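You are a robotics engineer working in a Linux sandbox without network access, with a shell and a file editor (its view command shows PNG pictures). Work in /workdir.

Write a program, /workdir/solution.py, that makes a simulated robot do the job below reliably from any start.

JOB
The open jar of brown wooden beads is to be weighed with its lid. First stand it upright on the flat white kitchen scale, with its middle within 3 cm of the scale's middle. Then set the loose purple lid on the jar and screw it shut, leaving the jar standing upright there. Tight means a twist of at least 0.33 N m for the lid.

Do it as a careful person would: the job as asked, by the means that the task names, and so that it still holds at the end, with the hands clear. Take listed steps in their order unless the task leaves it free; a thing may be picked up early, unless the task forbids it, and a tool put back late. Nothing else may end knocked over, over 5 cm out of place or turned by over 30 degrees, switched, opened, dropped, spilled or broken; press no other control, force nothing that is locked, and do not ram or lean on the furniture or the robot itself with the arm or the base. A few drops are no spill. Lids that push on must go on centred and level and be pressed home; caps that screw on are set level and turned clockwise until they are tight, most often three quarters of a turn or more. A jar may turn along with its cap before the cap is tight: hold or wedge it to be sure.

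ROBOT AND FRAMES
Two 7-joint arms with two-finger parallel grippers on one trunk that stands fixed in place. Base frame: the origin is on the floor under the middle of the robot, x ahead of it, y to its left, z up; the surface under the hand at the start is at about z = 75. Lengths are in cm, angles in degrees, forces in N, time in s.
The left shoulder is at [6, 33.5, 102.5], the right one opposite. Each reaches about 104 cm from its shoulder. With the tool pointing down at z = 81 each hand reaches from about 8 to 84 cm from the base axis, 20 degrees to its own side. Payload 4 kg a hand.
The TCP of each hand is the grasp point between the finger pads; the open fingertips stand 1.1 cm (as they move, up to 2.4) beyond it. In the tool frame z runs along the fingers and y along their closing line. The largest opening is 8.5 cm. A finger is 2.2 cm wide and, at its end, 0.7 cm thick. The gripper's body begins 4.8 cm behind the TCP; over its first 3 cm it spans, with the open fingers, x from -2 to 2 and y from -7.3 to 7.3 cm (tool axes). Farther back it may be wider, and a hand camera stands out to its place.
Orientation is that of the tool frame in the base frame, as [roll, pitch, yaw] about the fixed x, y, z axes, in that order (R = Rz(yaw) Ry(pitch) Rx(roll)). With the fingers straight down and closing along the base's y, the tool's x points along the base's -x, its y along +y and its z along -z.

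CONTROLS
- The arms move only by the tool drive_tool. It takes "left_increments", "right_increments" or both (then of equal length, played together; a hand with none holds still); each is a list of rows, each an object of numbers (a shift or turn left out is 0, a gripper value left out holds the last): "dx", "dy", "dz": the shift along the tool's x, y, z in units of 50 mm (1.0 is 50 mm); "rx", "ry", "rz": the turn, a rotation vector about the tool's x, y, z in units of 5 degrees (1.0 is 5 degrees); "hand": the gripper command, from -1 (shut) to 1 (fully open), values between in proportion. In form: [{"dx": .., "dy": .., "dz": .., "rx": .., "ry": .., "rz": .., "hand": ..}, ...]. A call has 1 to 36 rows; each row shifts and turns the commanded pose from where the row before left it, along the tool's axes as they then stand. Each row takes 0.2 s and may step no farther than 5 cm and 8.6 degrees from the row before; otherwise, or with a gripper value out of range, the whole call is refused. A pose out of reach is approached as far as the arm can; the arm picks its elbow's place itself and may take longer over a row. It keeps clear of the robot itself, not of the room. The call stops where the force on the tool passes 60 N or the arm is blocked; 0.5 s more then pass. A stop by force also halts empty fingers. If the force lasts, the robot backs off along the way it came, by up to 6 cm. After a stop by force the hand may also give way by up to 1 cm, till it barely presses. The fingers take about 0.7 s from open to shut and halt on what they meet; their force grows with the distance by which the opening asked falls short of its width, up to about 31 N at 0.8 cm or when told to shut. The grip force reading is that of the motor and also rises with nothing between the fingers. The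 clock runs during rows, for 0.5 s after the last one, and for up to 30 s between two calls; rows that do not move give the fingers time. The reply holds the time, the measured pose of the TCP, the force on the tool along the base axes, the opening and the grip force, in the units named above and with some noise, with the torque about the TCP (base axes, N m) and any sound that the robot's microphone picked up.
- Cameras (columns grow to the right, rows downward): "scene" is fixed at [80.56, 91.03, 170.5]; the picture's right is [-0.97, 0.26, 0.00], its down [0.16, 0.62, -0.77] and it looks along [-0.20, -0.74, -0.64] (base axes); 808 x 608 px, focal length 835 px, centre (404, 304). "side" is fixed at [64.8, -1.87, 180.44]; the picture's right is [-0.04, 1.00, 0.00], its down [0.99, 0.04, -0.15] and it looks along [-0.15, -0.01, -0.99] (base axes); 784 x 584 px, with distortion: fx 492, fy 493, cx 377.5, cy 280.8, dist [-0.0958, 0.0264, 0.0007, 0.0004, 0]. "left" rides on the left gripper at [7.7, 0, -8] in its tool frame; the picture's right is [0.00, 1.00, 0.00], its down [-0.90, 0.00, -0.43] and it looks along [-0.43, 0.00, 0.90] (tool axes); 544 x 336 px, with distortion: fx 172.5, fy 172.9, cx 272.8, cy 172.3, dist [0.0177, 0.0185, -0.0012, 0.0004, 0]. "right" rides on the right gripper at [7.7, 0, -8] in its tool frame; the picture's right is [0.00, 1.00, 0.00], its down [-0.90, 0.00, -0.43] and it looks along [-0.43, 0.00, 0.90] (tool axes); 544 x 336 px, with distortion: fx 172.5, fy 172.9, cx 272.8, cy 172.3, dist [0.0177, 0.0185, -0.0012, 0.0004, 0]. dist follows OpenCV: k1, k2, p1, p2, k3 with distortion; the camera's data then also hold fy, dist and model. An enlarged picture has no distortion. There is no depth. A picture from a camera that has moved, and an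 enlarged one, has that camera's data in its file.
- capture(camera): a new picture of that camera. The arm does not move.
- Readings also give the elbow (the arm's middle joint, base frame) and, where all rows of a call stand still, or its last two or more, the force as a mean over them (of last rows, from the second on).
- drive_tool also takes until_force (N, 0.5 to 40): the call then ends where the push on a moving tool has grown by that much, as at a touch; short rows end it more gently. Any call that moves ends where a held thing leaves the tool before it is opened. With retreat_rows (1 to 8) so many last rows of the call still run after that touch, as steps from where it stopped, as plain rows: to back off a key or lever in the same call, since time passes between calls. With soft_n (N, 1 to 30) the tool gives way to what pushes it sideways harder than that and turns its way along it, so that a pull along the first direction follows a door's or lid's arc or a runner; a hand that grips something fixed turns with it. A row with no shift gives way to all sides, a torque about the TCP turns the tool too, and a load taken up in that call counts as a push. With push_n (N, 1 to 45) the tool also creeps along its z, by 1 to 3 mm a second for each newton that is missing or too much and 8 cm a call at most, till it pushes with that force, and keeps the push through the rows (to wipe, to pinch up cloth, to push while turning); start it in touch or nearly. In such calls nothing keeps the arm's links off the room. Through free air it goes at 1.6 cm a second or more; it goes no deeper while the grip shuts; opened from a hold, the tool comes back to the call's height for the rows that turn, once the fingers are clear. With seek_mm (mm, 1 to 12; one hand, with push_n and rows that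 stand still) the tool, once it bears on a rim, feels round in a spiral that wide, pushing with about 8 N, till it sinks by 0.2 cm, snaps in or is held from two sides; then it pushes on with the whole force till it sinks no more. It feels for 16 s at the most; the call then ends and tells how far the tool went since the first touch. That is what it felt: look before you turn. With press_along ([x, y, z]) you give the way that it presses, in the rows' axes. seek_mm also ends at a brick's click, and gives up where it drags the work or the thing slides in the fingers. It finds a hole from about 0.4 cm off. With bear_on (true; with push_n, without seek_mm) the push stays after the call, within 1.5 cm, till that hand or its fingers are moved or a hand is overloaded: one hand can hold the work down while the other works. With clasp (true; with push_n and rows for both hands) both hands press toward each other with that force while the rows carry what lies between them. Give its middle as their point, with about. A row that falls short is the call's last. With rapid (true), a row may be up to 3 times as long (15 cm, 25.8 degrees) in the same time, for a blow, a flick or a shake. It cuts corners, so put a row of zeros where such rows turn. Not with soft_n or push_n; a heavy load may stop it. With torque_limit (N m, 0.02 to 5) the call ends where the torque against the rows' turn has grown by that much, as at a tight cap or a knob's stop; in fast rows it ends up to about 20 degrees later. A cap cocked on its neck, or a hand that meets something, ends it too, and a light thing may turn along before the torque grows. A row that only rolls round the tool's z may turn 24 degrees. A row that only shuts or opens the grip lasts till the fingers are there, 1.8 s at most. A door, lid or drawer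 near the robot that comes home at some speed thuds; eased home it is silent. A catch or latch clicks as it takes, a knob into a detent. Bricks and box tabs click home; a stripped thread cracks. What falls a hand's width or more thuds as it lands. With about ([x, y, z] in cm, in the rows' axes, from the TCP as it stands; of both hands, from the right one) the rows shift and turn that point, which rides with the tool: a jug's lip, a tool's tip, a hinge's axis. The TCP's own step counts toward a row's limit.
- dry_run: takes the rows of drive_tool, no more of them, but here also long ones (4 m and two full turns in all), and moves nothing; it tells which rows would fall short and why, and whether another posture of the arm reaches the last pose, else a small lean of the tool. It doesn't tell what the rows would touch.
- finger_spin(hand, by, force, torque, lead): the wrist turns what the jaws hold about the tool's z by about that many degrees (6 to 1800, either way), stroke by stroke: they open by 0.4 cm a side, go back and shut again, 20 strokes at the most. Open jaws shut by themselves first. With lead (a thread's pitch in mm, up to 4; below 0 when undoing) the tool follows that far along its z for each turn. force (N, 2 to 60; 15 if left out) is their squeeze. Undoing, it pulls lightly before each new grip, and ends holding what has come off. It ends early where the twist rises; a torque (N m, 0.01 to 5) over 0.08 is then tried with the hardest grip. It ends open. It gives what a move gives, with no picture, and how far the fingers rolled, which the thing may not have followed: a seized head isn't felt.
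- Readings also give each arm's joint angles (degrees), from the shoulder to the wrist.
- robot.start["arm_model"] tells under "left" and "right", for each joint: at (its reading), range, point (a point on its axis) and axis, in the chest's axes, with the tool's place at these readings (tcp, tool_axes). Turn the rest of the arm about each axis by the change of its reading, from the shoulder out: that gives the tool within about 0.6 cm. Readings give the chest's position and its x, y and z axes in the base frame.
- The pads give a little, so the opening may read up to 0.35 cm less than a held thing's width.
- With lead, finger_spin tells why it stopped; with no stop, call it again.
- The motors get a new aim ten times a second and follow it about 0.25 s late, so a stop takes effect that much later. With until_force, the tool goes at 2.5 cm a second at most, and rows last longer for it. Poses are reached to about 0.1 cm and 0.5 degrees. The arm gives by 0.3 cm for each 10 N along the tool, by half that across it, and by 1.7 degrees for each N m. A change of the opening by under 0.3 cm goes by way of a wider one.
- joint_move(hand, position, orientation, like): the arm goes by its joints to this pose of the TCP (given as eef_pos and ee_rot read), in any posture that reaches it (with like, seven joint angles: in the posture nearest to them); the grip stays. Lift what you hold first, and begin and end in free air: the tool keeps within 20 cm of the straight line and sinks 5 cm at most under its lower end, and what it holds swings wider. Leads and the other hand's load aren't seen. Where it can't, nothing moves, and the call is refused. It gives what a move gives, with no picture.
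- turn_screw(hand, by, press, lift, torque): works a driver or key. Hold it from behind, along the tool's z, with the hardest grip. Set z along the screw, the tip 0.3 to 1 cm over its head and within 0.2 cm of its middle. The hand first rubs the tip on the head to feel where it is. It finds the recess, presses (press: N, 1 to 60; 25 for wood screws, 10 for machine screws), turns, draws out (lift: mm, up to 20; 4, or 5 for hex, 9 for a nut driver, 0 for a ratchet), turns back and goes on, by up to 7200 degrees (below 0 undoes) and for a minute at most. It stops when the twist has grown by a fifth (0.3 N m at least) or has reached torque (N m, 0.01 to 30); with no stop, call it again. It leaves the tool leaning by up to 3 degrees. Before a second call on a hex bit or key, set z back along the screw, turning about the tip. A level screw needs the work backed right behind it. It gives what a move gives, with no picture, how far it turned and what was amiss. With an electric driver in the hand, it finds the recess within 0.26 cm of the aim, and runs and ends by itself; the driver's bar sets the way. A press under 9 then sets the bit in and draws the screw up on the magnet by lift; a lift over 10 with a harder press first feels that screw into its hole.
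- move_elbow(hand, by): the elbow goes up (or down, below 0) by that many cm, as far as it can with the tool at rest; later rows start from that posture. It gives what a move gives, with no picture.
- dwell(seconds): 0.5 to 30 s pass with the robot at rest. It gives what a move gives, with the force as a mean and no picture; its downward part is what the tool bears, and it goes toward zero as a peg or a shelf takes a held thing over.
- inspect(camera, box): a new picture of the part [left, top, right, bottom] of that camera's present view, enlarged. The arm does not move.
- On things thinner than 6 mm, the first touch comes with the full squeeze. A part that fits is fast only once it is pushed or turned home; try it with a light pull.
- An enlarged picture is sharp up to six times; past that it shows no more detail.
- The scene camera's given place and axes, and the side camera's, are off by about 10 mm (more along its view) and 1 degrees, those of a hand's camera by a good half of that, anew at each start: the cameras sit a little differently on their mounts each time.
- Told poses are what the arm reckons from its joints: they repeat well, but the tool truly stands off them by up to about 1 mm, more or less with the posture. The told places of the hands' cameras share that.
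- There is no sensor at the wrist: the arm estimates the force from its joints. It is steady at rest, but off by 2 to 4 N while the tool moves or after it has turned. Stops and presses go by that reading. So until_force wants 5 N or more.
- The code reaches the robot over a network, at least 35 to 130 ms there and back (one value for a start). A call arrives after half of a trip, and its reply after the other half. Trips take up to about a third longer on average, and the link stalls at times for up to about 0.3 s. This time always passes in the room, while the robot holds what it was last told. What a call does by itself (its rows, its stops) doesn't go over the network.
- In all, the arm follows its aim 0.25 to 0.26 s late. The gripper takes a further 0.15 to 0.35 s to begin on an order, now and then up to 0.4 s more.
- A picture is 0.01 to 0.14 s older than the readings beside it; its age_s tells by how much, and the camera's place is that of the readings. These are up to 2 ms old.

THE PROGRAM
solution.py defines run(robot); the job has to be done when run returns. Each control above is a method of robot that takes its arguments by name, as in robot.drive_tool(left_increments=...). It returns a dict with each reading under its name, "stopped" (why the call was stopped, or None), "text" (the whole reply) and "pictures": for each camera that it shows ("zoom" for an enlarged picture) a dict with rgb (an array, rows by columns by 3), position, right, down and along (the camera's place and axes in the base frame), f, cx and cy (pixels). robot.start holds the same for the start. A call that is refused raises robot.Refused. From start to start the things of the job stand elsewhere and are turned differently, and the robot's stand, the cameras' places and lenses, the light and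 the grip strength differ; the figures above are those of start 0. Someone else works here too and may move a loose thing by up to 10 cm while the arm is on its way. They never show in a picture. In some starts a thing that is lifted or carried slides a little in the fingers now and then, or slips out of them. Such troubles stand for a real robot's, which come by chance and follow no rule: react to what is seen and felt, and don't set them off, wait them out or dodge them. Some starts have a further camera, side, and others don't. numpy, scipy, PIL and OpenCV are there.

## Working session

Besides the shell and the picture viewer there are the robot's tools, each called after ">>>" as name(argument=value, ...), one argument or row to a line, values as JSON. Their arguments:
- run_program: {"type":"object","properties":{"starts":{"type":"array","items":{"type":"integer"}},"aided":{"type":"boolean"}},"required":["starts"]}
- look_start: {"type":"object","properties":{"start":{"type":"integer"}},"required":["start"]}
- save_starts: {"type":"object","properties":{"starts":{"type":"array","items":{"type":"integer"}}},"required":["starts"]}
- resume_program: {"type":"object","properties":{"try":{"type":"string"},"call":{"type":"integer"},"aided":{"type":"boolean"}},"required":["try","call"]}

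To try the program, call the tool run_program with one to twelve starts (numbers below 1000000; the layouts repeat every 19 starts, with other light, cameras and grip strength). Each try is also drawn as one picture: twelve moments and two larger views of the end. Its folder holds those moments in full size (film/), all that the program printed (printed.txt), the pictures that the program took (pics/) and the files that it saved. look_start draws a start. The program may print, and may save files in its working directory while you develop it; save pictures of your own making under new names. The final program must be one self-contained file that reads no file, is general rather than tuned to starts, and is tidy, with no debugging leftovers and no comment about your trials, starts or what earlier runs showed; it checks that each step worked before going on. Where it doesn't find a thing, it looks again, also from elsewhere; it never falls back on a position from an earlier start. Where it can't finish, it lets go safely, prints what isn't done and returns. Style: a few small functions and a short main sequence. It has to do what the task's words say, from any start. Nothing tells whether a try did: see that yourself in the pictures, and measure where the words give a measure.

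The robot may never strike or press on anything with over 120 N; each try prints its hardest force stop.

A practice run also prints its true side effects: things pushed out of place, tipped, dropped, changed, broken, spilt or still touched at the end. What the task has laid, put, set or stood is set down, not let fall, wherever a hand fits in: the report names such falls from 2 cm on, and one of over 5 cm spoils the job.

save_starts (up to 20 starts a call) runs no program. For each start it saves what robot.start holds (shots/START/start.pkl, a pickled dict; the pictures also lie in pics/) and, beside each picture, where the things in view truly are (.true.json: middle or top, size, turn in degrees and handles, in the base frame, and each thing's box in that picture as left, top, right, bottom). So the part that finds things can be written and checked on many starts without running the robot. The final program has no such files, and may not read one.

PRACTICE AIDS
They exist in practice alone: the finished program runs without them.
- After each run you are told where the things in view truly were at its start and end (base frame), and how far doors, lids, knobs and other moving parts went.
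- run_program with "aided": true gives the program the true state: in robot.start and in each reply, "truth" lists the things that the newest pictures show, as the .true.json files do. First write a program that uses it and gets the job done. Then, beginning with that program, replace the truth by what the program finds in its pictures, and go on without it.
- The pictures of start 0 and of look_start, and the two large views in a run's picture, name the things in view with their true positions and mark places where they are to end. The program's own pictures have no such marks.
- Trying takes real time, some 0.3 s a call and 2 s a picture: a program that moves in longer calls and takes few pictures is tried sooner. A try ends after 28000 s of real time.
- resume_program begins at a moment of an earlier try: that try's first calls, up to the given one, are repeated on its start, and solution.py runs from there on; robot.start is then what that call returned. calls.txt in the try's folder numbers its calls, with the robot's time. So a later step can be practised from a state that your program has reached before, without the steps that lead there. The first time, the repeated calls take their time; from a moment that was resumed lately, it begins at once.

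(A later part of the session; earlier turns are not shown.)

>>> run_program(
  starts=[42,1,3,4,5,7,8,9,10,13],
  aided=true,
)

```text
start 42: the program ran to its end; ended at 282 s after 206 calls; force stops 0; side effects: none; picture: runs/019_start42/film.png
truly, at the start (base frame, cm): bead jar middle [51.6, -23.0, 79.6], turned 111.0 degrees; kitchen scale middle [83.0, 16.0, 75.9], turned -86.0 degrees; lid middle [58.0, 10.0, 75.7], turned -90.0 degrees; right bead box latch middle [67.2, -38.4, 75.6], turned to 70.0 degrees (shut 0.0, open 70.0); left bead box latch middle [71.4, -29.2, 75.6], turned to 70.0 degrees (shut 0.0, open 70.0); winder crank middle [60.3, 34.5, 80.2], turned to 0.0 degrees (shut 0.0, open 360.0); bead box lid middle [75.7, -36.7, 76.1], turned to 184.0 degrees (shut 0.0, open 184.0); index card middle [73.0, -5.0, 75.1], turned -85.0 degrees; winder spool middle [70.4, 34.5, 80.7], turned to 0.0 degrees (shut 0.0, open 360.0); kitchen scale tare button middle [74.8, 9.9, 76.9], slid to -0.0 (shut 0.0, open 0.2)
truly, at the end (base frame, cm): bead jar middle [83.3, 16.0, 81.4], turned 109.0 degrees; kitchen scale middle [83.0, 16.0, 75.9], turned -86.0 degrees; index card middle [73.0, -5.0, 75.1], turned -85.0 degrees; kitchen scale tare button middle [74.8, 9.9, 76.9], slid to -0.0 (shut 0.0, open 0.2); winder spool middle [70.4, 34.5, 80.7], turned to 0.0 degrees (shut 0.0, open 360.0); winder crank middle [60.3, 34.5, 80.2], turned to 0.0 degrees (shut 0.0, open 360.0); lid middle [65.4, 24.1, 75.7], turned 30.0 degrees; rubber stamp middle [88.0, -8.0, 78.9], turned -82.0 degrees; glue pot switch middle [99.4, 0.0, 77.0], turned to 12.0 degrees (shut 12.0, open -12.0); left bead box latch middle [71.4,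 -29.2, 75.6], turned to 70.0 degrees (shut 0.0, open 70.0); glue pot middle [106.0, 0.0, 77.8], turned -90.0 degrees; bead box lid middle [75.7, -36.7, 76.1], turned to 184.0 degrees (shut 0.0, open 184.0); ink pad middle [110.0, -21.0, 75.8], turned -90.0 degrees; right bead box latch middle [67.2, -38.4, 75.6], turned to 70.0 degrees (shut 0.0, open 70.0); elastic cord hank middle [95.2, -37.1, 75.5], turned -90.0 degrees
truly, parts that move: right bead box latch turns from 0 (shut) to 70 (open) degrees: 70 at the start, 70 to 70 on the way, 70 at the end; left bead box latch turns from 0 (shut) to 70 (open) degrees: 70 at the start, 70 to 70 on the way, 70 at the end; winder crank turns from 0 (shut) to 360 (open) degrees: 0 at the start, 0 to 0 on the way, 0 at the end; bead box lid turns from 0 (shut) to 184 (open) degrees: 184 at the start, 184 to 184 on the way, 184 at the end; winder spool turns from 0 (shut) to 360 (open) degrees: 0 at the start, 0 to 0 on the way, 0 at the end; kitchen scale tare button slides from 0 (shut) to 2 (open) mm: -0 at the start, -0 to -0 on the way, -0 at the end; glue pot switch turns from 12 (shut) to -12 (open) degrees: 12 at the start, 12 to 12 on the way, 12 at the end; desk lamp switch slides from 0 (shut) to 2 (open) mm: -0 at the start, -0 to -0 on the way, -0 at the end
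The jar stands 0.1 cm from the middle of the scale.
INJECT at 36.2, row 0 of 8 [75.85 18.88 90.11]
Setback: the left hand did not get to its place: injected.
The lid is not where it was; looking again.
Setback: the fingers did not get down beside the lid.
Setback: the fingers did not get down beside the lid.
Setback: the fingers did not get down beside the lid.
Setback: the fingers did not get down beside the lid.
Setback: the fingers did not get down beside the lid.
Setback: the fingers did not get down beside the lid.
GAVE UP

start 1: the program ran to its end; ended at 286 s after 218 calls; force stops 0; side effects: none; picture: runs/019_start1/film.png
truly, at the start (base frame, cm): bead jar middle [60.5, -21.2, 79.6], turned -60.0 degrees; kitchen scale middle [83.0, 16.0, 75.9], turned -86.0 degrees; lid middle [58.0, 10.0, 75.7], turned -90.0 degrees; left bead box latch middle [71.4, -29.2, 75.6], turned to 70.0 degrees (shut 0.0, open 70.0); right bead box latch middle [67.2, -38.4, 75.6], turned to 70.0 degrees (shut 0.0, open 70.0); winder crank middle [60.3, 34.5, 80.2], turned to 0.0 degrees (shut 0.0, open 360.0); kitchen scale tare button middle [74.8, 9.9, 76.9], slid to -0.0 (shut 0.0, open 0.2); bead box lid middle [75.7, -36.7, 76.1], turned to 184.0 degrees (shut 0.0, open 184.0); index card middle [73.0, -5.0, 75.1], turned -85.0 degrees
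truly, at the end (base frame, cm): bead jar middle [83.3, 15.6, 81.4], turned -65.0 degrees; kitchen scale middle [83.0, 16.0, 75.9], turned -86.0 degrees; index card middle [73.0, -5.0, 75.1], turned -85.0 degrees; kitchen scale tare button middle [74.8, 9.9, 76.9], slid to -0.0 (shut 0.0, open 0.2); lid middle [83.3, 15.6, 85.7], turned -2.0 degrees; rubber stamp middle [88.0, -8.0, 78.9], turned -82.0 degrees; winder crank middle [60.3, 34.5, 80.2], turned to 0.0 degrees (shut 0.0, open 360.0); winder spool middle [70.4, 34.5, 80.7], turned to 0.0 degrees (shut 0.0, open 360.0); glue pot switch middle [99.4, 0.0, 77.0], turned to 12.0 degrees (shut 12.0, open -12.0); left bead box latch middle [71.4, -29.2, 75.6], turned to 70.0 degrees (shut 0.0, open 70.0); glue pot middle [106.0, 0.0, 77.8], turned -90.0 degrees; bead box lid middle [75.7, -36.7, 76.1], turned to 184.0 degrees (shut 0.0, open 184.0); right bead box latch middle [67.2, -38.4, 75.6], turned to 70.0 degrees (shut 0.0, open 70.0); ink pad middle [110.0, -21.0, 75.8], turned -90.0 degrees; elastic cord hank middle [95.2, -37.1, 75.5], turned -90.0 degrees
truly, parts that move: left bead box latch turns from 0 (shut) to 70 (open) degrees: 70 at the start, 70 to 70 on the way, 70 at the end; right bead box latch turns from 0 (shut) to 70 (open) degrees: 70 at the start, 70 to 70 on the way, 70 at the end; winder crank turns from 0 (shut) to 360 (open) degrees: 0 at the start, 0 to 0 on the way, 0 at the end; kitchen scale tare button slides from 0 (shut) to 2 (open) mm: -0 at the start, -0 to -0 on the way, -0 at the end; bead box lid turns from 0 (shut) to 184 (open) degrees: 184 at the start, 184 to 184 on the way, 184 at the end; winder spool turns from 0 (shut) to 360 (open) degrees: 0 at the start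, 0 to 0 on the way, 0 at the end; glue pot switch turns from 12 (shut) to -12 (open) degrees: 12 at the start, 12 to 12 on the way, 12 at the end; felt flower turns from 0 (shut) to 55 (open) degrees: 0.2 at the start, 0.2 to 0.2 on the way, 0.2 at the end
The jar stands 0.3 cm from the middle of the scale.
INJECT at 27.5, row 3 of 9 [76.18 16.11 80.56]
Setback: the left hand did not get to its place: injected.
The lid is not where it was; looking again.
The lid stopped after 273 degrees, at 0.52 N m.
Done: the shut jar stands 0.7 cm from the middle of the scale.

start 3: the program ran to its end; ended at 326 s after 261 calls; force stops 0; side effects: none; picture: runs/019_start3/film.png
truly, at the start (base frame, cm): bead jar middle [52.8, -38.4, 79.6], turned 43.0 degrees; kitchen scale middle [73.0, 6.0, 75.9], turned -86.0 degrees; lid middle [48.0, 0.0, 75.7], turned -90.0 degrees; right bead box latch middle [57.3, -48.3, 75.6], turned to 70.0 degrees (shut 0.0, open 70.0); left bead box latch middle [61.5, -39.2, 75.6], turned to 70.0 degrees (shut 0.0, open 70.0); bead box lid middle [65.7, -46.7, 76.1], turned to 184.0 degrees (shut 0.0, open 184.0); winder crank middle [50.3, 24.5, 80.2], turned to 0.0 degrees (shut 0.0, open 360.0); kitchen scale tare button middle [64.8, -0.1, 76.9], slid to -0.0 (shut 0.0, open 0.2); index card middle [63.0, -15.0, 75.1], turned -85.0 degrees; winder spool middle [60.4, 24.5, 80.7], turned to 0.0 degrees (shut 0.0, open 360.0); bead box middle [78.2, -52.4, 76.0], turned -115.0 degrees
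truly, at the end (base frame, cm): bead jar middle [72.6, 7.1, 81.4], turned 49.0 degrees; kitchen scale middle [73.0, 6.0, 75.9], turned -86.0 degrees; index card middle [63.0, -15.0, 75.1], turned -85.0 degrees; kitchen scale tare button middle [64.8, -0.1, 76.9], slid to -0.0 (shut 0.0, open 0.2); lid middle [72.6, 7.1, 85.7], turned -1.0 degrees; rubber stamp middle [78.0, -18.0, 78.9], turned -82.0 degrees; winder crank middle [50.3, 24.5, 80.2], turned to 0.0 degrees (shut 0.0, open 360.0); winder spool middle [60.4, 24.5, 80.7], turned to 0.0 degrees (shut 0.0, open 360.0); glue pot switch middle [89.4, -10.0, 77.0], turned to 12.0 degrees (shut 12.0, open -12.0); left bead box latch middle [61.5, -39.2, 75.6], turned to 70.0 degrees (shut 0.0, open 70.0); glue pot middle [96.0, -10.0, 77.8], turned -90.0 degrees; bead box lid middle [65.7, -46.7, 76.1], turned to 184.0 degrees (shut 0.0, open 184.0); right bead box latch middle [57.3, -48.3, 75.6], turned to 70.0 degrees (shut 0.0, open 70.0); ink pad middle [100.0, -31.0, 75.8], turned -90.0 degrees
truly, parts that move: right bead box latch turns from 0 (shut) to 70 (open) degrees: 70 at the start, 70 to 70 on the way, 70 at the end; left bead box latch turns from 0 (shut) to 70 (open) degrees: 70 at the start, 70 to 70 on the way, 70 at the end; bead box lid turns from 0 (shut) to 184 (open) degrees: 184 at the start, 184 to 184 on the way, 184 at the end; winder crank turns from 0 (shut) to 360 (open) degrees: 0 at the start, 0 to 0 on the way, 0 at the end; kitchen scale tare button slides from 0 (shut) to 2 (open) mm: -0 at the start, -0 to -0 on the way, -0 at the end; winder spool turns from 0 (shut) to 360 (open) degrees: 0 at the start, 0 to 0 on the way, 0 at the end; glue pot switch turns from 12 (shut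) to -12 (open) degrees: 12 at the start, 12 to 12 on the way, 12 at the end; desk lamp switch slides from 0 (shut) to 2 (open) mm: -0 at the start, -0 to -0 on the way, -0 at the end
Setback: the jar slid down onto the table.
Setback: the jar slid down onto the table.
The jar stands 0.7 cm from the middle of the scale.
INJECT at 27.6, row 4 of 10 [65.5   7.22 80.56]
Setback: the left hand did not get to its place: injected.
The lid is not where it was; looking again.
The lid stopped after 276 degrees, at 0.94 N m.
Done: the shut jar stands 1.1 cm from the middle of the scale.

start 4: the program ran to its end; ended at 253 s after 206 calls; force stops 0; side effects: none; picture: runs/019_start4/film.png
truly, at the start (base frame, cm): bead jar middle [51.6, -23.0, 79.6], turned 111.0 degrees; kitchen scale middle [83.0, 16.0, 75.9], turned -86.0 degrees; lid middle [58.0, 10.0, 75.7], turned -90.0 degrees; winder crank middle [60.3, 34.5, 80.2], turned to 0.0 degrees (shut 0.0, open 360.0); winder spool middle [70.4, 34.5, 80.7], turned to 0.0 degrees (shut 0.0, open 360.0)
truly, at the end (base frame, cm): bead jar middle [83.2, 15.9, 81.4], turned 111.0 degrees; kitchen scale middle [83.0, 16.0, 75.9], turned -86.0 degrees; index card middle [73.0, -5.0, 75.1], turned -85.0 degrees; kitchen scale tare button middle [74.8, 9.9, 76.9], slid to -0.0 (shut 0.0, open 0.2); lid middle [76.9, 23.3, 77.5], turned 143.0 degrees; winder spool middle [70.4, 34.5, 80.7], turned to 0.0 degrees (shut 0.0, open 360.0); rubber stamp middle [88.0, -8.0, 78.9], turned -82.0 degrees; winder crank middle [60.3, 34.5, 80.2], turned to 0.0 degrees (shut 0.0, open 360.0); glue pot switch middle [99.4, 0.0, 77.0], turned to 12.0 degrees (shut 12.0, open -12.0); left bead box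 latch middle [71.4, -29.2, 75.6], turned to 70.0 degrees (shut 0.0, open 70.0); glue pot middle [106.0, 0.0, 77.8], turned -90.0 degrees; desk lamp middle [107.6, 29.0, 97.8], turned -78.0 degrees; bead box lid middle [75.7, -36.7, 76.1], turned to 184.0 degrees (shut 0.0, open 184.0); right bead box latch middle [67.2, -38.4, 75.6], turned to 70.0 degrees (shut 0.0, open 70.0); ink pad middle [110.0, -21.0, 75.8], turned -90.0 degrees; elastic cord hank middle [95.2, -37.1, 75.5], turned -90.0 degrees
truly, parts that move: winder crank turns from 0 (shut) to 360 (open) degrees: 0 at the start, 0 to 0 on the way, 0 at the end; winder spool turns from 0 (shut) to 360 (open) degrees: 0 at the start, 0 to 0 on the way, 0 at the end; kitchen scale tare button slides from 0 (shut) to 2 (open) mm: -0 at the start, -0 to -0 on the way, -0 at the end; right bead box latch turns from 0 (shut) to 70 (open) degrees: 70 at the start, 70 to 70 on the way, 70 at the end; left bead box latch turns from 0 (shut) to 70 (open) degrees: 70 at the start, 70 to 70 on the way, 70 at the end; bead box lid turns from 0 (shut) to 184 (open) degrees: 184 at the start, 184 to 184 on the way, 184 at the end; glue pot switch turns from 12 (shut) to -12 (open) degrees: 12 at the start, 12 to 12 on the way, 12 at the end; desk lamp switch slides from 0 (shut) to 2 (open) mm: -0 at the start, -0 to -0 on the way, -0 at the end
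The jar stands 0.5 cm from the middle of the scale.
INJECT at 41.2, row 5 of 8 [75.79 18.79 90.17]
Setback: the left hand did not get to its place: injected.
The lid is not where it was; looking again.
Setback: the left hand did not get to its place: stopped in row 3 (left hand): the force on the tool changed by as much as was asked; the commanded pose now lies on the row's line, as far along as the tool got.
The lid is not where it was; looking again.
Setback: the left hand did not get to its place: stopped in row 3 (left hand): the force on the tool changed by as much as was asked; the commanded pose now lies on the row's line, as far along as the tool got.
The lid is not where it was; looking again.
Setback: the left hand did not get to its place: stopped in row 2 (left hand): the force on the tool changed by as much as was asked; the commanded pose now lies on the row's line, as far along as the tool got.
The lid is not where it was; looking again.
Setback: the left hand did not get to its place: stopped in row 3 (left hand): the force on the tool changed by as much as was asked; the commanded pose now lies on the row's line, as far along as the tool got.
The lid is not where it was; looking again.
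Setback: the left hand did not get to its place: stopped in row 3 (left hand): the force on the tool changed by as much as was asked; the commanded pose now lies on the row's line, as far along as the tool got.
The lid is not where it was; looking again.
Setback: the left hand did not get to its place: stopped in row 3 (left hand): the force on the tool changed by as much as was asked; the commanded pose now lies on the row's line, as far along as the tool got.
GAVE UP

start 5: the program ran to its end; ended at 252 s after 193 calls; force stops 0; side effects: none; picture: runs/019_start5/film.png
truly, at the start (base frame, cm): bead jar middle [63.4, -4.5, 79.6], turned -153.0 degrees; kitchen scale middle [83.0, 16.0, 75.9], turned -86.0 degrees; lid middle [58.0, 10.0, 75.7], turned -90.0 degrees; winder crank middle [60.3, 34.5, 80.2], turned to 0.0 degrees (shut 0.0, open 360.0); winder spool middle [70.4, 34.5, 80.7], turned to 0.0 degrees (shut 0.0, open 360.0); kitchen scale tare button middle [74.8, 9.9, 76.9], slid to -0.0 (shut 0.0, open 0.2); left bead box latch middle [71.4, -29.2, 75.6], turned to 70.0 degrees (shut 0.0, open 70.0); right bead box latch middle [67.2, -38.4, 75.6], turned to 70.0 degrees (shut 0.0, open 70.0); index card middle [73.0, -5.0, 75.1], turned -85.0 degrees; bead box lid middle [75.7, -36.7, 76.1], turned to 184.0 degrees (shut 0.0, open 184.0)
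truly, at the end (base frame, cm): bead jar middle [83.2, 15.9, 81.4], turned -159.0 degrees; kitchen scale middle [83.0, 16.0, 75.9], turned -86.0 degrees; index card middle [73.0, -5.0, 75.1], turned -85.0 degrees; kitchen scale tare button middle [74.8, 9.9, 76.9], slid to -0.0 (shut 0.0, open 0.2); lid middle [77.5, 23.8, 77.5], turned 84.0 degrees; winder spool middle [70.4, 34.5, 80.7], turned to 0.0 degrees (shut 0.0, open 360.0); rubber stamp middle [88.0, -8.0, 78.9], turned -82.0 degrees; winder crank middle [60.3, 34.5, 80.2], turned to 0.0 degrees (shut 0.0, open 360.0); glue pot switch middle [99.4, 0.0, 77.0], turned to 12.0 degrees (shut 12.0, open -12.0); left bead box latch middle [71.4, -29.2, 75.6], turned to 70.0 degrees (shut 0.0, open 70.0); glue pot middle [106.0, 0.0, 77.8], turned -90.0 degrees; desk lamp middle [107.6, 29.0, 97.8], turned -78.0 degrees; bead box lid middle [75.7, -36.7, 76.1], turned to 184.0 degrees (shut 0.0, open 184.0); ink pad middle [110.0, -21.0, 75.8], turned -90.0 degrees; right bead box latch middle [67.2, -38.4, 75.6], turned to 70.0 degrees (shut 0.0, open 70.0); desk lamp switch middle [115.6, 25.9, 77.2], slid to -0.0 (shut 0.0, open 0.2)
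truly, parts that move: winder crank turns from 0 (shut) to 360 (open) degrees: 0 at the start, 0 to 0 on the way, 0 at the end; winder spool turns from 0 (shut) to 360 (open) degrees: 0 at the start, 0 to 0 on the way, 0 at the end; kitchen scale tare button slides from 0 (shut) to 2 (open) mm: -0 at the start, -0 to -0 on the way, -0 at the end; left bead box latch turns from 0 (shut) to 70 (open) degrees: 70 at the start, 70 to 70 on the way, 70 at the end; right bead box latch turns from 0 (shut) to 70 (open) degrees: 70 at the start, 70 to 70 on the way, 70 at the end; bead box lid turns from 0 (shut) to 184 (open) degrees: 184 at the start, 184 to 184 on the way, 184 at the end; glue pot switch turns from 12 (shut) to -12 (open) degrees: 12 at the start, 12 to 12 on the way, 12 at the end; desk lamp switch slides from 0 (shut) to 2 (open) mm: -0 at the start, -0 to -0 on the way, -0 at the end
The jar stands 0.3 cm from the middle of the scale.
INJECT at 42.2, row 6 of 8 [75.72 18.76 90.  ]
Setback: the left hand did not get to its place: injected.
The lid is not where it was; looking again.
Setback: the left hand did not get to its place: stopped in row 10 (left hand): the force on the tool changed by as much as was asked; the commanded pose now lies on the row's line, as far along as the tool got.
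The lid is not where it was; looking again.
Setback: the fingers did not get down beside the lid.
Setback: the fingers did not get down beside the lid.
Setback: the left hand did not get to its place: stopped in row 10 (left hand): the force on the tool changed by as much as was asked; the commanded pose now lies on the row's line, as far along as the tool got.
Setback: the left hand did not get to its place: stopped in row 10 (left hand): the force on the tool changed by as much as was asked; the commanded pose now lies on the row's line, as far along as the tool got.
Setback: the fingers did not get down beside the lid.
GAVE UP

start 7: the program ran to its end; ended at 284 s after 216 calls; force stops 0; side effects: none; picture: runs/019_start7/film.png
truly, at the start (base frame, cm): bead jar middle [50.6, -4.4, 79.6], turned -167.0 degrees; kitchen scale middle [78.0, 11.0, 75.9], turned -86.0 degrees; winder crank middle [55.3, 29.5, 80.2], turned to 0.0 degrees (shut 0.0, open 360.0); winder spool middle [65.4, 29.5, 80.7], turned to 0.0 degrees (shut 0.0, open 360.0); lid middle [53.0, 5.0, 75.7], turned -90.0 degrees; kitchen scale tare button middle [69.8, 4.9, 76.9], slid to -0.0 (shut 0.0, open 0.2); index card middle [68.0, -10.0, 75.1], turned -85.0 degrees; left bead box latch middle [66.4, -34.2, 75.6], turned to 70.0 degrees (shut 0.0, open 70.0)
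truly, at the end (base frame, cm): bead jar middle [78.4, 11.0, 81.4], turned -172.0 degrees; kitchen scale middle [78.0, 11.0, 75.9], turned -86.0 degrees; index card middle [68.0, -10.0, 75.1], turned -85.0 degrees; kitchen scale tare button middle [69.8, 4.9, 76.9], slid to -0.0 (shut 0.0, open 0.2); lid middle [78.4, 11.0, 85.7], turned 0.0 degrees; rubber stamp middle [83.0, -13.0, 78.9], turned -82.0 degrees; winder spool middle [65.4, 29.5, 80.7], turned to 0.0 degrees (shut 0.0, open 360.0); winder crank middle [55.3, 29.5, 80.2], turned to 0.0 degrees (shut 0.0, open 360.0); glue pot switch middle [94.4, -5.0, 77.0], turned to 12.0 degrees (shut 12.0, open -12.0); left bead box latch middle [66.4, -34.2, 75.6], turned to 70.0 degrees (shut 0.0, open 70.0); glue pot middle [101.0, -5.0, 77.8], turned -90.0 degrees; bead box lid middle [70.7, -41.7, 76.1], turned to 184.0 degrees (shut 0.0, open 184.0); ink pad middle [105.0, -26.0, 75.8], turned -90.0 degrees; right bead box latch middle [62.2, -43.4, 75.6], turned to 70.0 degrees (shut 0.0, open 70.0); elastic cord hank middle [90.2, -42.1, 75.5], turned -90.0 degrees
truly, parts that move: winder crank turns from 0 (shut) to 360 (open) degrees: 0 at the start, 0 to 0 on the way, 0 at the end; winder spool turns from 0 (shut) to 360 (open) degrees: 0 at the start, 0 to 0 on the way, 0 at the end; kitchen scale tare button slides from 0 (shut) to 2 (open) mm: -0 at the start, -0 to -0 on the way, -0 at the end; left bead box latch turns from 0 (shut) to 70 (open) degrees: 70 at the start, 70 to 70 on the way, 70 at the end; right bead box latch turns from 0 (shut) to 70 (open) degrees: 70 at the start, 70 to 70 on the way, 70 at the end; bead box lid turns from 0 (shut) to 184 (open) degrees: 184 at the start,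 184 to 184 on the way, 184 at the end; glue pot switch turns from 12 (shut) to -12 (open) degrees: 12 at the start, 12 to 12 on the way, 12 at the end; desk lamp switch slides from 0 (shut) to 2 (open) mm: -0 at the start, -0 to -0 on the way, -0 at the end
The jar stands 0.1 cm from the middle of the scale.
INJECT at 23.6, row 0 of 10 [71.27 11.18 80.37]
Setback: the left hand did not get to its place: injected.
The lid is not where it was; looking again.
The lid stopped after 276 degrees, at 0.59 N m.
Done: the shut jar stands 0.3 cm from the middle of the scale.

start 8: the program ran to its end; ended at 283 s after 223 calls; force stops 0; side effects: none; picture: runs/019_start8/film.png
truly, at the start (base frame, cm): bead jar middle [50.4, -33.7, 79.6], turned 4.0 degrees; kitchen scale middle [78.0, 11.0, 75.9], turned -86.0 degrees; right bead box latch middle [62.2, -43.4, 75.6], turned to 70.0 degrees (shut 0.0, open 70.0); left bead box latch middle [66.4, -34.2, 75.6], turned to 70.0 degrees (shut 0.0, open 70.0); bead box lid middle [70.7, -41.7, 76.1], turned to 184.0 degrees (shut 0.0, open 184.0); lid middle [53.0, 5.0, 75.7], turned -90.0 degrees; winder crank middle [55.3, 29.5, 80.2], turned to 0.0 degrees (shut 0.0, open 360.0); winder spool middle [65.4, 29.5, 80.7], turned to 0.0 degrees (shut 0.0, open 360.0); kitchen scale tare button middle [69.8, 4.9, 76.9], slid to -0.0 (shut 0.0, open 0.2); index card middle [68.0, -10.0, 75.1], turned -85.0 degrees
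truly, at the end (base frame, cm): bead jar middle [78.4, 11.2, 81.4], turned 4.0 degrees; kitchen scale middle [78.0, 11.0, 75.9], turned -86.0 degrees; index card middle [68.0, -10.0, 75.1], turned -85.0 degrees; kitchen scale tare button middle [69.8, 4.9, 76.9], slid to -0.0 (shut 0.0, open 0.2); lid middle [78.4, 11.2, 85.7], turned -2.0 degrees; rubber stamp middle [83.0, -13.0, 78.9], turned -82.0 degrees; winder spool middle [65.4, 29.5, 80.7], turned to 0.0 degrees (shut 0.0, open 360.0); winder crank middle [55.3, 29.5, 80.2], turned to 0.0 degrees (shut 0.0, open 360.0); glue pot switch middle [94.4, -5.0, 77.0], turned to 12.0 degrees (shut 12.0, open -12.0); left bead box latch middle [66.4, -34.2, 75.6], turned to 70.0 degrees (shut 0.0, open 70.0); glue pot middle [101.0, -5.0, 77.8], turned -90.0 degrees; bead box lid middle [70.7, -41.7, 76.1], turned to 184.0 degrees (shut 0.0, open 184.0); ink pad middle [105.0, -26.0, 75.8], turned -90.0 degrees; right bead box latch middle [62.2, -43.4, 75.6], turned to 70.0 degrees (shut 0.0, open 70.0); elastic cord hank middle [90.2, -42.1, 75.5], turned -90.0 degrees
truly, parts that move: right bead box latch turns from 0 (shut) to 70 (open) degrees: 70 at the start, 70 to 70 on the way, 70 at the end; left bead box latch turns from 0 (shut) to 70 (open) degrees: 70 at the start, 70 to 70 on the way, 70 at the end; bead box lid turns from 0 (shut) to 184 (open) degrees: 184 at the start, 184 to 184 on the way, 184 at the end; winder crank turns from 0 (shut) to 360 (open) degrees: 0 at the start, 0 to 0 on the way, 0 at the end; winder spool turns from 0 (shut) to 360 (open) degrees: 0 at the start, 0 to 0 on the way, 0 at the end; kitchen scale tare button slides from 0 (shut) to 2 (open) mm: -0 at the start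, -0 to -0 on the way, -0 at the end; glue pot switch turns from 12 (shut) to -12 (open) degrees: 12 at the start, 12 to 12 on the way, 12 at the end; desk lamp switch slides from 0 (shut) to 2 (open) mm: -0 at the start, -0 to -0 on the way, -0 at the end
The jar stands 0.1 cm from the middle of the scale.
INJECT at 25.9, row 2 of 10 [71.41 11.25 80.35]
Setback: the left hand did not get to its place: injected.
The lid is not where it was; looking again.
The lid stopped after 276 degrees, at 0.59 N m.
Done: the shut jar stands 0.2 cm from the middle of the scale.

start 9: the program ran to its end; ended at 308 s after 243 calls; force stops 0; side effects: none; picture: runs/019_start9/film.png
truly, at the start (base frame, cm): bead jar middle [42.6, -8.8, 79.6], turned -55.0 degrees; kitchen scale middle [78.0, 11.0, 75.9], turned -86.0 degrees; winder crank middle [55.3, 29.5, 80.2], turned to 0.0 degrees (shut 0.0, open 360.0); lid middle [53.0, 5.0, 75.7], turned -90.0 degrees; winder spool middle [65.4, 29.5, 80.7], turned to 0.0 degrees (shut 0.0, open 360.0)
truly, at the end (base frame, cm): bead jar middle [78.5, 10.9, 81.4], turned -81.0 degrees; kitchen scale middle [78.0, 11.0, 75.9], turned -86.0 degrees; index card middle [68.0, -10.0, 75.1], turned -85.0 degrees; kitchen scale tare button middle [69.8, 4.9, 76.9], slid to -0.0 (shut 0.0, open 0.2); lid middle [78.5, 10.9, 85.7], turned 16.0 degrees; rubber stamp middle [83.0, -13.0, 78.9], turned -82.0 degrees; winder crank middle [55.3, 29.5, 80.2], turned to 0.0 degrees (shut 0.0, open 360.0); winder spool middle [65.4, 29.5, 80.7], turned to 0.0 degrees (shut 0.0, open 360.0); glue pot switch middle [94.4, -5.0, 77.0], turned to 12.0 degrees (shut 12.0, open -12.0); left bead box latch middle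 [66.5, -34.2, 75.6], turned to 70.0 degrees (shut 0.0, open 70.0); glue pot middle [101.0, -5.0, 77.8], turned -90.0 degrees; bead box lid middle [70.7, -41.7, 76.1], turned to 184.0 degrees (shut 0.0, open 184.0); right bead box latch middle [62.3, -43.3, 75.6], turned to 70.0 degrees (shut 0.0, open 70.0); ink pad middle [105.0, -26.0, 75.8], turned -90.0 degrees; elastic cord hank middle [90.3, -42.1, 75.5], turned -90.0 degrees
truly, parts that move: winder crank turns from 0 (shut) to 360 (open) degrees: 0 at the start, 0 to 0 on the way, 0 at the end; winder spool turns from 0 (shut) to 360 (open) degrees: 0 at the start, 0 to 0 on the way, 0 at the end; kitchen scale tare button slides from 0 (shut) to 2 (open) mm: -0 at the start, -0 to -0 on the way, -0 at the end; left bead box latch turns from 0 (shut) to 70 (open) degrees: 70 at the start, 70 to 70 on the way, 70 at the end; right bead box latch turns from 0 (shut) to 70 (open) degrees: 70 at the start, 70 to 70 on the way, 70 at the end; bead box lid turns from 0 (shut) to 184 (open) degrees: 184 at the start, 184 to 184 on the way, 184 at the end; glue pot switch turns from 12 (shut) to -12 (open) degrees: 12 at the start, 12 to 12 on the way, 12 at the end; desk lamp switch slides from 0 (shut) to 2 (open) mm: -0 at the start, -0 to -0 on the way, -0 at the end
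The jar stands 0.3 cm from the middle of the scale.
Setback: the left hand did not get to its place: stopped in row 12 (left hand): the held thing left the tool; the commanded pose is now the measured one.
The lid is not where it was; looking again.
INJECT at 30.0, row 3 of 13 [58.48  7.23 80.54]
Setback: the left hand did not get to its place: injected.
The lid stopped after 274 degrees, at 0.99 N m.
Done: the shut jar stands 0.5 cm from the middle of the scale.

start 10: the program ran to its end; ended at 696 s after 492 calls; force stops 0; side effects: none; picture: runs/019_start10/film.png
truly, at the start (base frame, cm): bead jar middle [60.5, -20.4, 79.6], turned 143.0 degrees; kitchen scale middle [78.0, 16.0, 75.9], turned -86.0 degrees; right bead box latch middle [62.2, -38.4, 75.6], turned to 70.0 degrees (shut 0.0, open 70.0); left bead box latch middle [66.4, -29.2, 75.6], turned to 70.0 degrees (shut 0.0, open 70.0); lid middle [53.0, 10.0, 75.7], turned -90.0 degrees; bead box lid middle [70.7, -36.7, 76.1], turned to 184.0 degrees (shut 0.0, open 184.0); winder crank middle [55.3, 34.5, 80.2], turned to 0.0 degrees (shut 0.0, open 360.0); index card middle [68.0, -5.0, 75.1], turned -85.0 degrees; kitchen scale tare button middle [69.8, 9.9, 76.9], slid to -0.0 (shut 0.0, open 0.2)
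truly, at the end (base frame, cm): bead jar middle [78.5, 15.8, 81.4], turned 140.0 degrees; kitchen scale middle [78.0, 16.0, 75.9], turned -86.0 degrees; index card middle [68.0, -5.0, 75.1], turned -85.0 degrees; kitchen scale tare button middle [69.8, 9.9, 76.9], slid to -0.0 (shut 0.0, open 0.2); lid middle [78.5, 15.8, 85.7], turned 169.0 degrees; rubber stamp middle [83.0, -8.0, 78.9], turned -82.0 degrees; winder crank middle [55.3, 34.5, 80.2], turned to 0.0 degrees (shut 0.0, open 360.0); winder spool middle [65.4, 34.5, 80.7], turned to 0.0 degrees (shut 0.0, open 360.0); glue pot switch middle [94.4, 0.0, 77.0], turned to 12.0 degrees (shut 12.0, open -12.0); left bead box latch middle [66.4, -29.2, 75.6], turned to 70.0 degrees (shut 0.0, open 70.0); glue pot middle [101.0, 0.0, 77.8], turned -90.0 degrees; bead box lid middle [70.7, -36.7, 76.1], turned to 184.0 degrees (shut 0.0, open 184.0); ink pad middle [105.0, -21.0, 75.8], turned -90.0 degrees; right bead box latch middle [62.2, -38.4, 75.6], turned to 70.0 degrees (shut 0.0, open 70.0)
truly, parts that move: right bead box latch turns from 0 (shut) to 70 (open) degrees: 70 at the start, 70 to 70 on the way, 70 at the end; left bead box latch turns from 0 (shut) to 70 (open) degrees: 70 at the start, 70 to 70 on the way, 70 at the end; bead box lid turns from 0 (shut) to 184 (open) degrees: 184 at the start, 184 to 184 on the way, 184 at the end; winder crank turns from 0 (shut) to 360 (open) degrees: 0 at the start, 0 to 0 on the way, 0 at the end; kitchen scale tare button slides from 0 (shut) to 2 (open) mm: -0 at the start, -0 to -0 on the way, -0 at the end; winder spool turns from 0 (shut) to 360 (open) degrees: 0 at the start, 0 to 0 on the way, 0 at the end; glue pot switch turns from 12 (shut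) to -12 (open) degrees: 12 at the start, 12 to 12 on the way, 12 at the end; felt flower turns from 0 (shut) to 55 (open) degrees: 0.2 at the start, 0.2 to 0.2 on the way, 0.2 at the end
The jar stands 0.3 cm from the middle of the scale.
INJECT at 40.2, row 4 of 8 [71.03 18.73 90.11]
Setback: the left hand did not get to its place: injected.
The lid is not where it was; looking again.
The lid lies askew or upside down; taking it back to the free table.
Setback: the left hand did not get to its place: stopped in row 2 (left hand): the held thing left the tool; the commanded pose is now the measured one.
The lid is not where it was; looking again.
The lid lies askew or upside down; taking it back to the free table.
Setback: the left hand did not get to its place: stopped in row 3 (left hand): the held thing left the tool; the commanded pose is now the measured one.
The lid is not where it was; looking again.
The lid lies askew or upside down; taking it back to the free table.
The lid did not go over the neck; aiming again.
The lid did not go over the neck; aiming again.
The lid did not go over the neck; aiming again.
The lid did not go over the neck; aiming again.
The lid did not go over the neck; aiming again.
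The lid did not go over the neck; aiming again.
The lid did not go over the neck; aiming again.
Setback: the lid does not go over the neck.
The lid stopped after 276 degrees, at 0.65 N m.
Done: the shut jar stands 0.6 cm from the middle of the scale.

start 13: the program ran to its end; ended at 291 s after 222 calls; force stops 0; side effects: none; picture: runs/019_start13/film.png
truly, at the start (base frame, cm): bead jar middle [39.1, -13.3, 79.6], turned -115.0 degrees; kitchen scale middle [78.0, 6.0, 75.9], turned -86.0 degrees; winder crank middle [55.3, 24.5, 80.2], turned to 0.0 degrees (shut 0.0, open 360.0); lid middle [53.0, 0.0, 75.7], turned -90.0 degrees; winder spool middle [65.4, 24.5, 80.7], turned to 0.0 degrees (shut 0.0, open 360.0); kitchen scale tare button middle [69.8, -0.1, 76.9], slid to -0.0 (shut 0.0, open 0.2); index card middle [68.0, -15.0, 75.1], turned -85.0 degrees
truly, at the end (base frame, cm): bead jar middle [78.0, 6.1, 81.4], turned -161.0 degrees; kitchen scale middle [78.0, 6.0, 75.9], turned -86.0 degrees; index card middle [68.0, -15.0, 75.1], turned -85.0 degrees; kitchen scale tare button middle [69.8, -0.1, 76.9], slid to -0.0 (shut 0.0, open 0.2); lid middle [78.0, 6.1, 85.7], turned -14.0 degrees; rubber stamp middle [83.0, -18.0, 78.9], turned -82.0 degrees; winder crank middle [55.3, 24.5, 80.2], turned to 0.0 degrees (shut 0.0, open 360.0); winder spool middle [65.4, 24.5, 80.7], turned to 0.0 degrees (shut 0.0, open 360.0); glue pot switch middle [94.4, -10.0, 77.0], turned to 12.0 degrees (shut 12.0, open -12.0); left bead box latch middle [66.4, -39.2, 75.6], turned to 70.0 degrees (shut 0.0, open 70.0); glue pot middle [101.0, -10.0, 77.8], turned -90.0 degrees; bead box lid middle [70.7, -46.7, 76.1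], turned to 184.0 degrees (shut 0.0, open 184.0); right bead box latch middle [62.2, -48.4, 75.6], turned to 70.0 degrees (shut 0.0, open 70.0); ink pad middle [105.0, -31.0, 75.8], turned -90.0 degrees; elastic cord hank middle [90.2, -47.1, 75.5], turned -90.0 degrees
truly, parts that move: winder crank turns from 0 (shut) to 360 (open) degrees: 0 at the start, 0 to 0 on the way, 0 at the end; winder spool turns from 0 (shut) to 360 (open) degrees: 0 at the start, 0 to 0 on the way, 0 at the end; kitchen scale tare button slides from 0 (shut) to 2 (open) mm: -0 at the start, -0 to -0 on the way, -0 at the end; left bead box latch turns from 0 (shut) to 70 (open) degrees: 70 at the start, 70 to 70 on the way, 70 at the end; right bead box latch turns from 0 (shut) to 70 (open) degrees: 70 at the start, 70 to 70 on the way, 70 at the end; bead box lid turns from 0 (shut) to 184 (open) degrees: 184 at the start, 184 to 184 on the way, 184 at the end; glue pot switch turns from 12 (shut) to -12 (open) degrees: 12 at the start, 12 to 12 on the way, 12 at the end; desk lamp switch slides from 0 (shut) to 2 (open) mm: -0 at the start, -0 to -0 on the way, -0 at the end
The jar stands 0.3 cm from the middle of the scale.
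INJECT at 27.1, row 3 of 9 [70.96  6.13 80.59]
Setback: the left hand did not get to its place: injected.
The lid is not where it was; looking again.
The lid stopped after 284 degrees, at 0.59 N m.
Done: the shut jar stands 0.1 cm from the middle of the scale.
```

```bash
cd /workdir && for s in 42 4 5; do echo == $s; awk '/INJECT/{f=1} f' runs/019_start$s/trace.txt | cut -c1-175 | sed -n 8,30p; done
```

```text
== 42
      t148 r [79.58  8.39 83.36] az 65.1 lean 80.2 w 8.53 0.1 F [0.2, 0.4, -0.9] q [17, 77, 9, 60, 61, -62, -42]  
      t150 r [75.45 -0.71 92.45] az 65.0 lean 80.2 w 8.53 0.0 F [-0.3, -0.2, -0.5] q [10, 62, 10, 80, 67, -70, -39]  
      t151 l [77.86 18.12 96.02] az -22.3 lean 35.0 w 7.01 0.0 F [-0.2, 0.9, 0.1] q [-5, 44, -26, 73, 18, 33, 1]  
      t152 l [82.74 15.99 90.91] az -21.8 lean 35.1 w 7.01 0.1 F [-0.9, 1.1, -0.7] q [0, 53, -23, 63, 19, 32, 0]  
    look50 left lid guess [83.21 15.81 87.31] ->  TRUE [65.4 24.1 76.5] tilt 180
      t154 l [82.72 16.04 94.04] az -21.8 lean 35.2 w 7.01 0.1 F [-1.8, -0.3, -1.1] q [-1, 51, -24, 61, 18, 36, 1]  
      t157 l [57.49 10.04 91.33] az -21.8 lean 35.0 w 7.01 0.0 F [0.3, 1.4, -1.2] q [23, 26, -2, 114, 20, 6, -23]  
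    look51 left lid guess [57.96  9.85 76.18] ->  TRUE [65.4 24.1 76.5] tilt 180
The lid is not where it was; looking again.
    look52 left lid guess [76.5 30.  77.4] -> [77.17 31.05 76.02] q0.60 tilt 0.0 TRUE [65.4 24.1 76.5] tilt 180
    look53 left lid guess [65.25 23.5  77.4 ] -> [65.38 24.1  76.06] q1.00 tilt 0.0 TRUE [65.4 24.1 76.5] tilt 180
      t159 l [65.   24.31 91.18] az -22.3 lean 35.0 w 7.01 0.2 F [0.4, 0.7, 2.1] q [-18, 33, -29, 106, 22, 12, -1]  
    look54 left lid guess [65.38 24.1  76.06] -> [65.36 23.94 76.29] q1.00 tilt 0.0 TRUE [65.4 24.1 76.5] tilt 180
      t164 l [64.8  24.11 83.31] az -22.3 lean 35.0 w 7.01 0.1 F [-1.1, -1.4, -1.6] q [-10, 40, -18, 110, 24, -2, -2]  
    look55 left lid guess [65.36 23.94 76.29] -> [65.35 23.93 76.32] q1.00 tilt 0.0 TRUE [65.4 24.1 76.5] tilt 180
      t166 l [64.78 24.12 79.21] az -21.7 lean 34.6 w 7.01 0.1 F [-0.1, 0.1, 0.7] q [-5, 44, -12, 111, 22, -8, -2]  
    look56 left lid guess [65.35 23.93 76.32] -> [65.36 23.98 76.29] q1.00 tilt 0.0 TRUE [65.4 24.1 76.5] tilt 180
   # lid lies 1.0 True False
      t167 l [64.99 24.17 78.64] az -21.8 lean 35.0 w 7.01 0.0 F [0.9, -1.1, -1.1] q [-6, 45, -12, 111, 22, -9, -2]  
      t169 l [64.99 24.13 77.99] az -21.7 lean 35.0 w 7.01 0.2 F [0.9, 0.7, 1.6] q [-5, 46, -12, 111, 22, -10, -2] stopped in row 6 (left hand): the force on the tool changed 
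Setback: the fingers did not get down beside the lid.
      t170 l [64.99 24.13 77.99] az -21.8 lean 35.0 w 7.01 0.3 F [0.8, 0.9, 1.3] q [-5, 46, -12, 111, 22, -10, -2]  
      t174 l [64.89 24.24 95.97] az -21.6 lean 35.2 w 7.01 0.2 F [-2.2, 1.4, 0.5] q [-20, 29, -34, 102, 19, 19, 1]  
== 4
      t139 r [79.73  8.14 83.35] az 65.1 lean 80.2 w 8.51 0.0 F [1.7, 0.7, 0.7] q [16, 77, 8, 60, 62, -62, -42]  
      t141 r [75.45 -0.89 92.39] az 65.1 lean 80.3 w 8.51 0.0 F [-0.6, 0.5, 1.9] q [10, 62, 10, 80, 68, -70, -40]  
      t142 l [82.74 16.06 95.98] az -22.0 lean 34.7 w 7.0 0.1 F [-1.2, -0.2, -1.8] q [0, 50, -21, 58, 14, 40, 4]  
      t143 l [82.78 16.1  91.08] az -21.9 lean 34.9 w 7.0 0.1 F [-1.1, -0.1, -0.3] q [1, 52, -20, 63, 15, 32, 3]  
    look49 left lid guess [83.23 15.92 87.5 ] ->  TRUE [76.9 23.3 78.3] tilt 180
      t144 l [82.76 16.21 94.04] az -22.0 lean 35.1 w 7.0 0.0 F [-1.3, 1.1, -0.4] q [0, 51, -22, 61, 17, 36, 3]  
      t146 l [57.55 10.15 91.5 ] az -22.0 lean 35.2 w 7.0 0.2 F [0.0, 1.2, -0.4] q [23, 25, -2, 114, 18, 6, -20]  
    look50 left lid guess [58.08  9.98 76.39] ->  TRUE [76.9 23.3 78.3] tilt 180
The lid is not where it was; looking again.
    look51 left lid guess [78.  24.  77.4] -> [77.38 23.6  77.96] q0.92 tilt 0.0 TRUE [76.9 23.3 78.3] tilt 180
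      t149 l [76.99 23.84 93.02] az -22.0 lean 34.9 w 7.0 0.0 F [-1.0, -0.6, -0.5] q [-13, 44, -28, 79, 17, 28, 7]  
    look52 left lid guess [77.38 23.6  77.96] -> [76.91 23.4  78.32] q1.00 tilt 0.0 TRUE [76.9 23.3 78.3] tilt 180
      t153 l [76.37 23.47 85.4 ] az -22.1 lean 34.8 w 7.0 0.0 F [1.5, -0.4, 1.6] q [-10, 49, -23, 84, 19, 16, 5]  
    look53 left lid guess [76.91 23.4  78.32] -> [76.92 23.43 78.29] q0.99 tilt 0.0 TRUE [76.9 23.3 78.3] tilt 180
      t156 l [76.58 23.45 82.85] az -22.0 lean 35.1 w 6.96 0.1 F [-1.7, -0.3, -1.1] q [-8, 51, -20, 86, 19, 12, 4] stopped in row 3 (left hand): the force on the tool changed 
Setback: the left hand did not get to its place: stopped in row 3 (left hand): the force on the tool changed by as much as was asked; the commanded pose now lies on the row's 
      t156 l [76.59 23.44 82.87] az -22.0 lean 35.3 w 7.0 0.2 F [-1.8, 0.3, -0.8] q [-8, 51, -20, 86, 19, 12, 4]  
      t159 l [76.58 23.58 96.  ] az -22.0 lean 35.3 w 7.0 0.1 F [-1.4, 2.1, -2.1] q [-11, 41, -27, 78, 16, 30, 7]  
      t160 l [76.57 23.57 95.97] az -22.0 lean 35.3 w 7.0 0.0 F [-1.1, 2.5, -1.7] q [-11, 41, -27, 78, 16, 30, 7]  
      t161 l [82.78 16.04 91.04] az -22.2 lean 34.7 w 7.0 0.1 F [-1.0, 1.5, -1.7] q [0, 53, -22, 62, 17, 33, 3]  
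    look54 left lid guess [83.23 15.92 87.5 ] ->  TRUE [76.9 23.3 78.3] tilt 180
      t163 l [82.77 16.07 94.05] az -22.2 lean 34.8 w 7.0 0.1 F [-2.2, 1.1, -2.6] q [0, 51, -22, 60, 16, 37, 3]  
      t165 l [57.52 10.15 91.4 ] az -21.7 lean 35.2 w 7.0 0.0 F [-1.1, 1.6, -1.3] q [24, 25, -1, 114, 18, 6, -20]  
== 5
      t133 r [79.72  8.32 83.37] az 65.1 lean 80.0 w 8.53 0.0 F [-0.3, -0.2, 0.7] q [21, 78, 20, 60, 54, -67, -46]  
      t135 r [75.51 -0.76 92.51] az 65.1 lean 80.0 w 8.53 0.0 F [-0.3, -0.9, -0.7] q [17, 63, 23, 80, 61, -77, -43]  
      t135 l [82.59 15.97 95.98] az -22.0 lean 34.9 w 7.08 0.1 F [2.4, -0.9, -2.2] q [0, 50, -23, 59, 16, 39, 3]  
      t137 l [82.59 15.9  90.79] az -22.1 lean 34.9 w 7.08 0.0 F [2.0, -0.9, -1.8] q [0, 53, -23, 63, 19, 32, 1]  
    look46 left lid guess [83.06 15.76 87.26] ->  TRUE [77.5 23.8 78.3] tilt 180
      t138 l [82.55 15.96 94.1 ] az -22.0 lean 34.9 w 7.08 0.0 F [2.4, 0.7, -1.8] q [-1, 51, -24, 61, 18, 37, 2]  
      t141 l [57.48 10.23 91.26] az -22.0 lean 35.2 w 7.08 0.1 F [1.7, -0.9, -0.4] q [24, 26, -1, 114, 20, 6, -22]  
    look47 left lid guess [57.92 10.   76.28] ->  TRUE [77.5 23.8 78.3] tilt 180
The lid is not where it was; looking again.
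    look48 left lid guess [78.5  24.25 77.4 ] -> [77.84 24.07 77.77] q0.97 tilt 0.0 TRUE [77.5 23.8 78.3] tilt 180
      t144 l [77.7  24.55 92.87] az -82.1 lean 35.0 w 7.08 0.1 F [2.8, 1.3, 0.1] q [-17, 74, -64, 25, 26, 87, 76]  
    look49 left lid guess [77.84 24.07 77.77] -> [77.47 23.73 78.17] q1.00 tilt 0.0 TRUE [77.5 23.8 78.3] tilt 180
      t148 l [77.4  24.28 85.26] az -82.0 lean 34.9 w 7.08 0.0 F [-1.9, -0.2, -1.6] q [-20, 77, -62, 35, 26, 76, 77]  
    look50 left lid guess [77.47 23.73 78.17] -> [77.48 23.71 78.14] q1.00 tilt 0.0 TRUE [77.5 23.8 78.3] tilt 180
      t151 l [77.84 23.87 82.24] az -25.7 lean 35.5 w 7.08 0.0 F [1.8, -2.1, 1.0] q [-14, 55, -29, 81, 26, 16, 6] stopped in row 10 (left hand): the force on the tool changed 
Setback: the left hand did not get to its place: stopped in row 10 (left hand): the force on the tool changed by as much as was asked; the commanded pose now lies on the row's
      t151 l [77.84 23.86 82.24] az -25.7 lean 35.5 w 7.08 0.3 F [1.9, -1.7, 1.3] q [-14, 55, -29, 81, 26, 16, 6]  
      t154 l [77.85 23.91 96.03] az -25.6 lean 35.5 w 7.08 0.1 F [0.5, -2.3, -1.2] q [-17, 45, -36, 74, 21, 34, 9]  
      t155 l [77.84 23.9  95.99] az -25.7 lean 35.5 w 7.08 0.0 F [0.5, -2.4, -1.0] q [-17, 46, -36, 74, 21, 34, 9]  
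      t157 l [82.57 15.88 90.75] az -22.1 lean 35.1 w 7.08 0.0 F [1.3, -2.1, 2.0] q [-2, 53, -26, 64, 23, 32, -2]  
    look51 left lid guess [83.06 15.76 87.26] ->  TRUE [77.5 23.8 78.3] tilt 180
      t158 l [82.58 15.89 94.14] az -22.2 lean 35.1 w 7.08 0.0 F [-0.7, 0.2, 0.8] q [-2, 51, -27, 61, 22, 37, -1]  
      t161 l [57.38 10.15 91.37] az -22.0 lean 35.0 w 7.08 0.1 F [1.9, -0.3, 0.1] q [22, 25, -3, 114, 27, 6, -29]  
```

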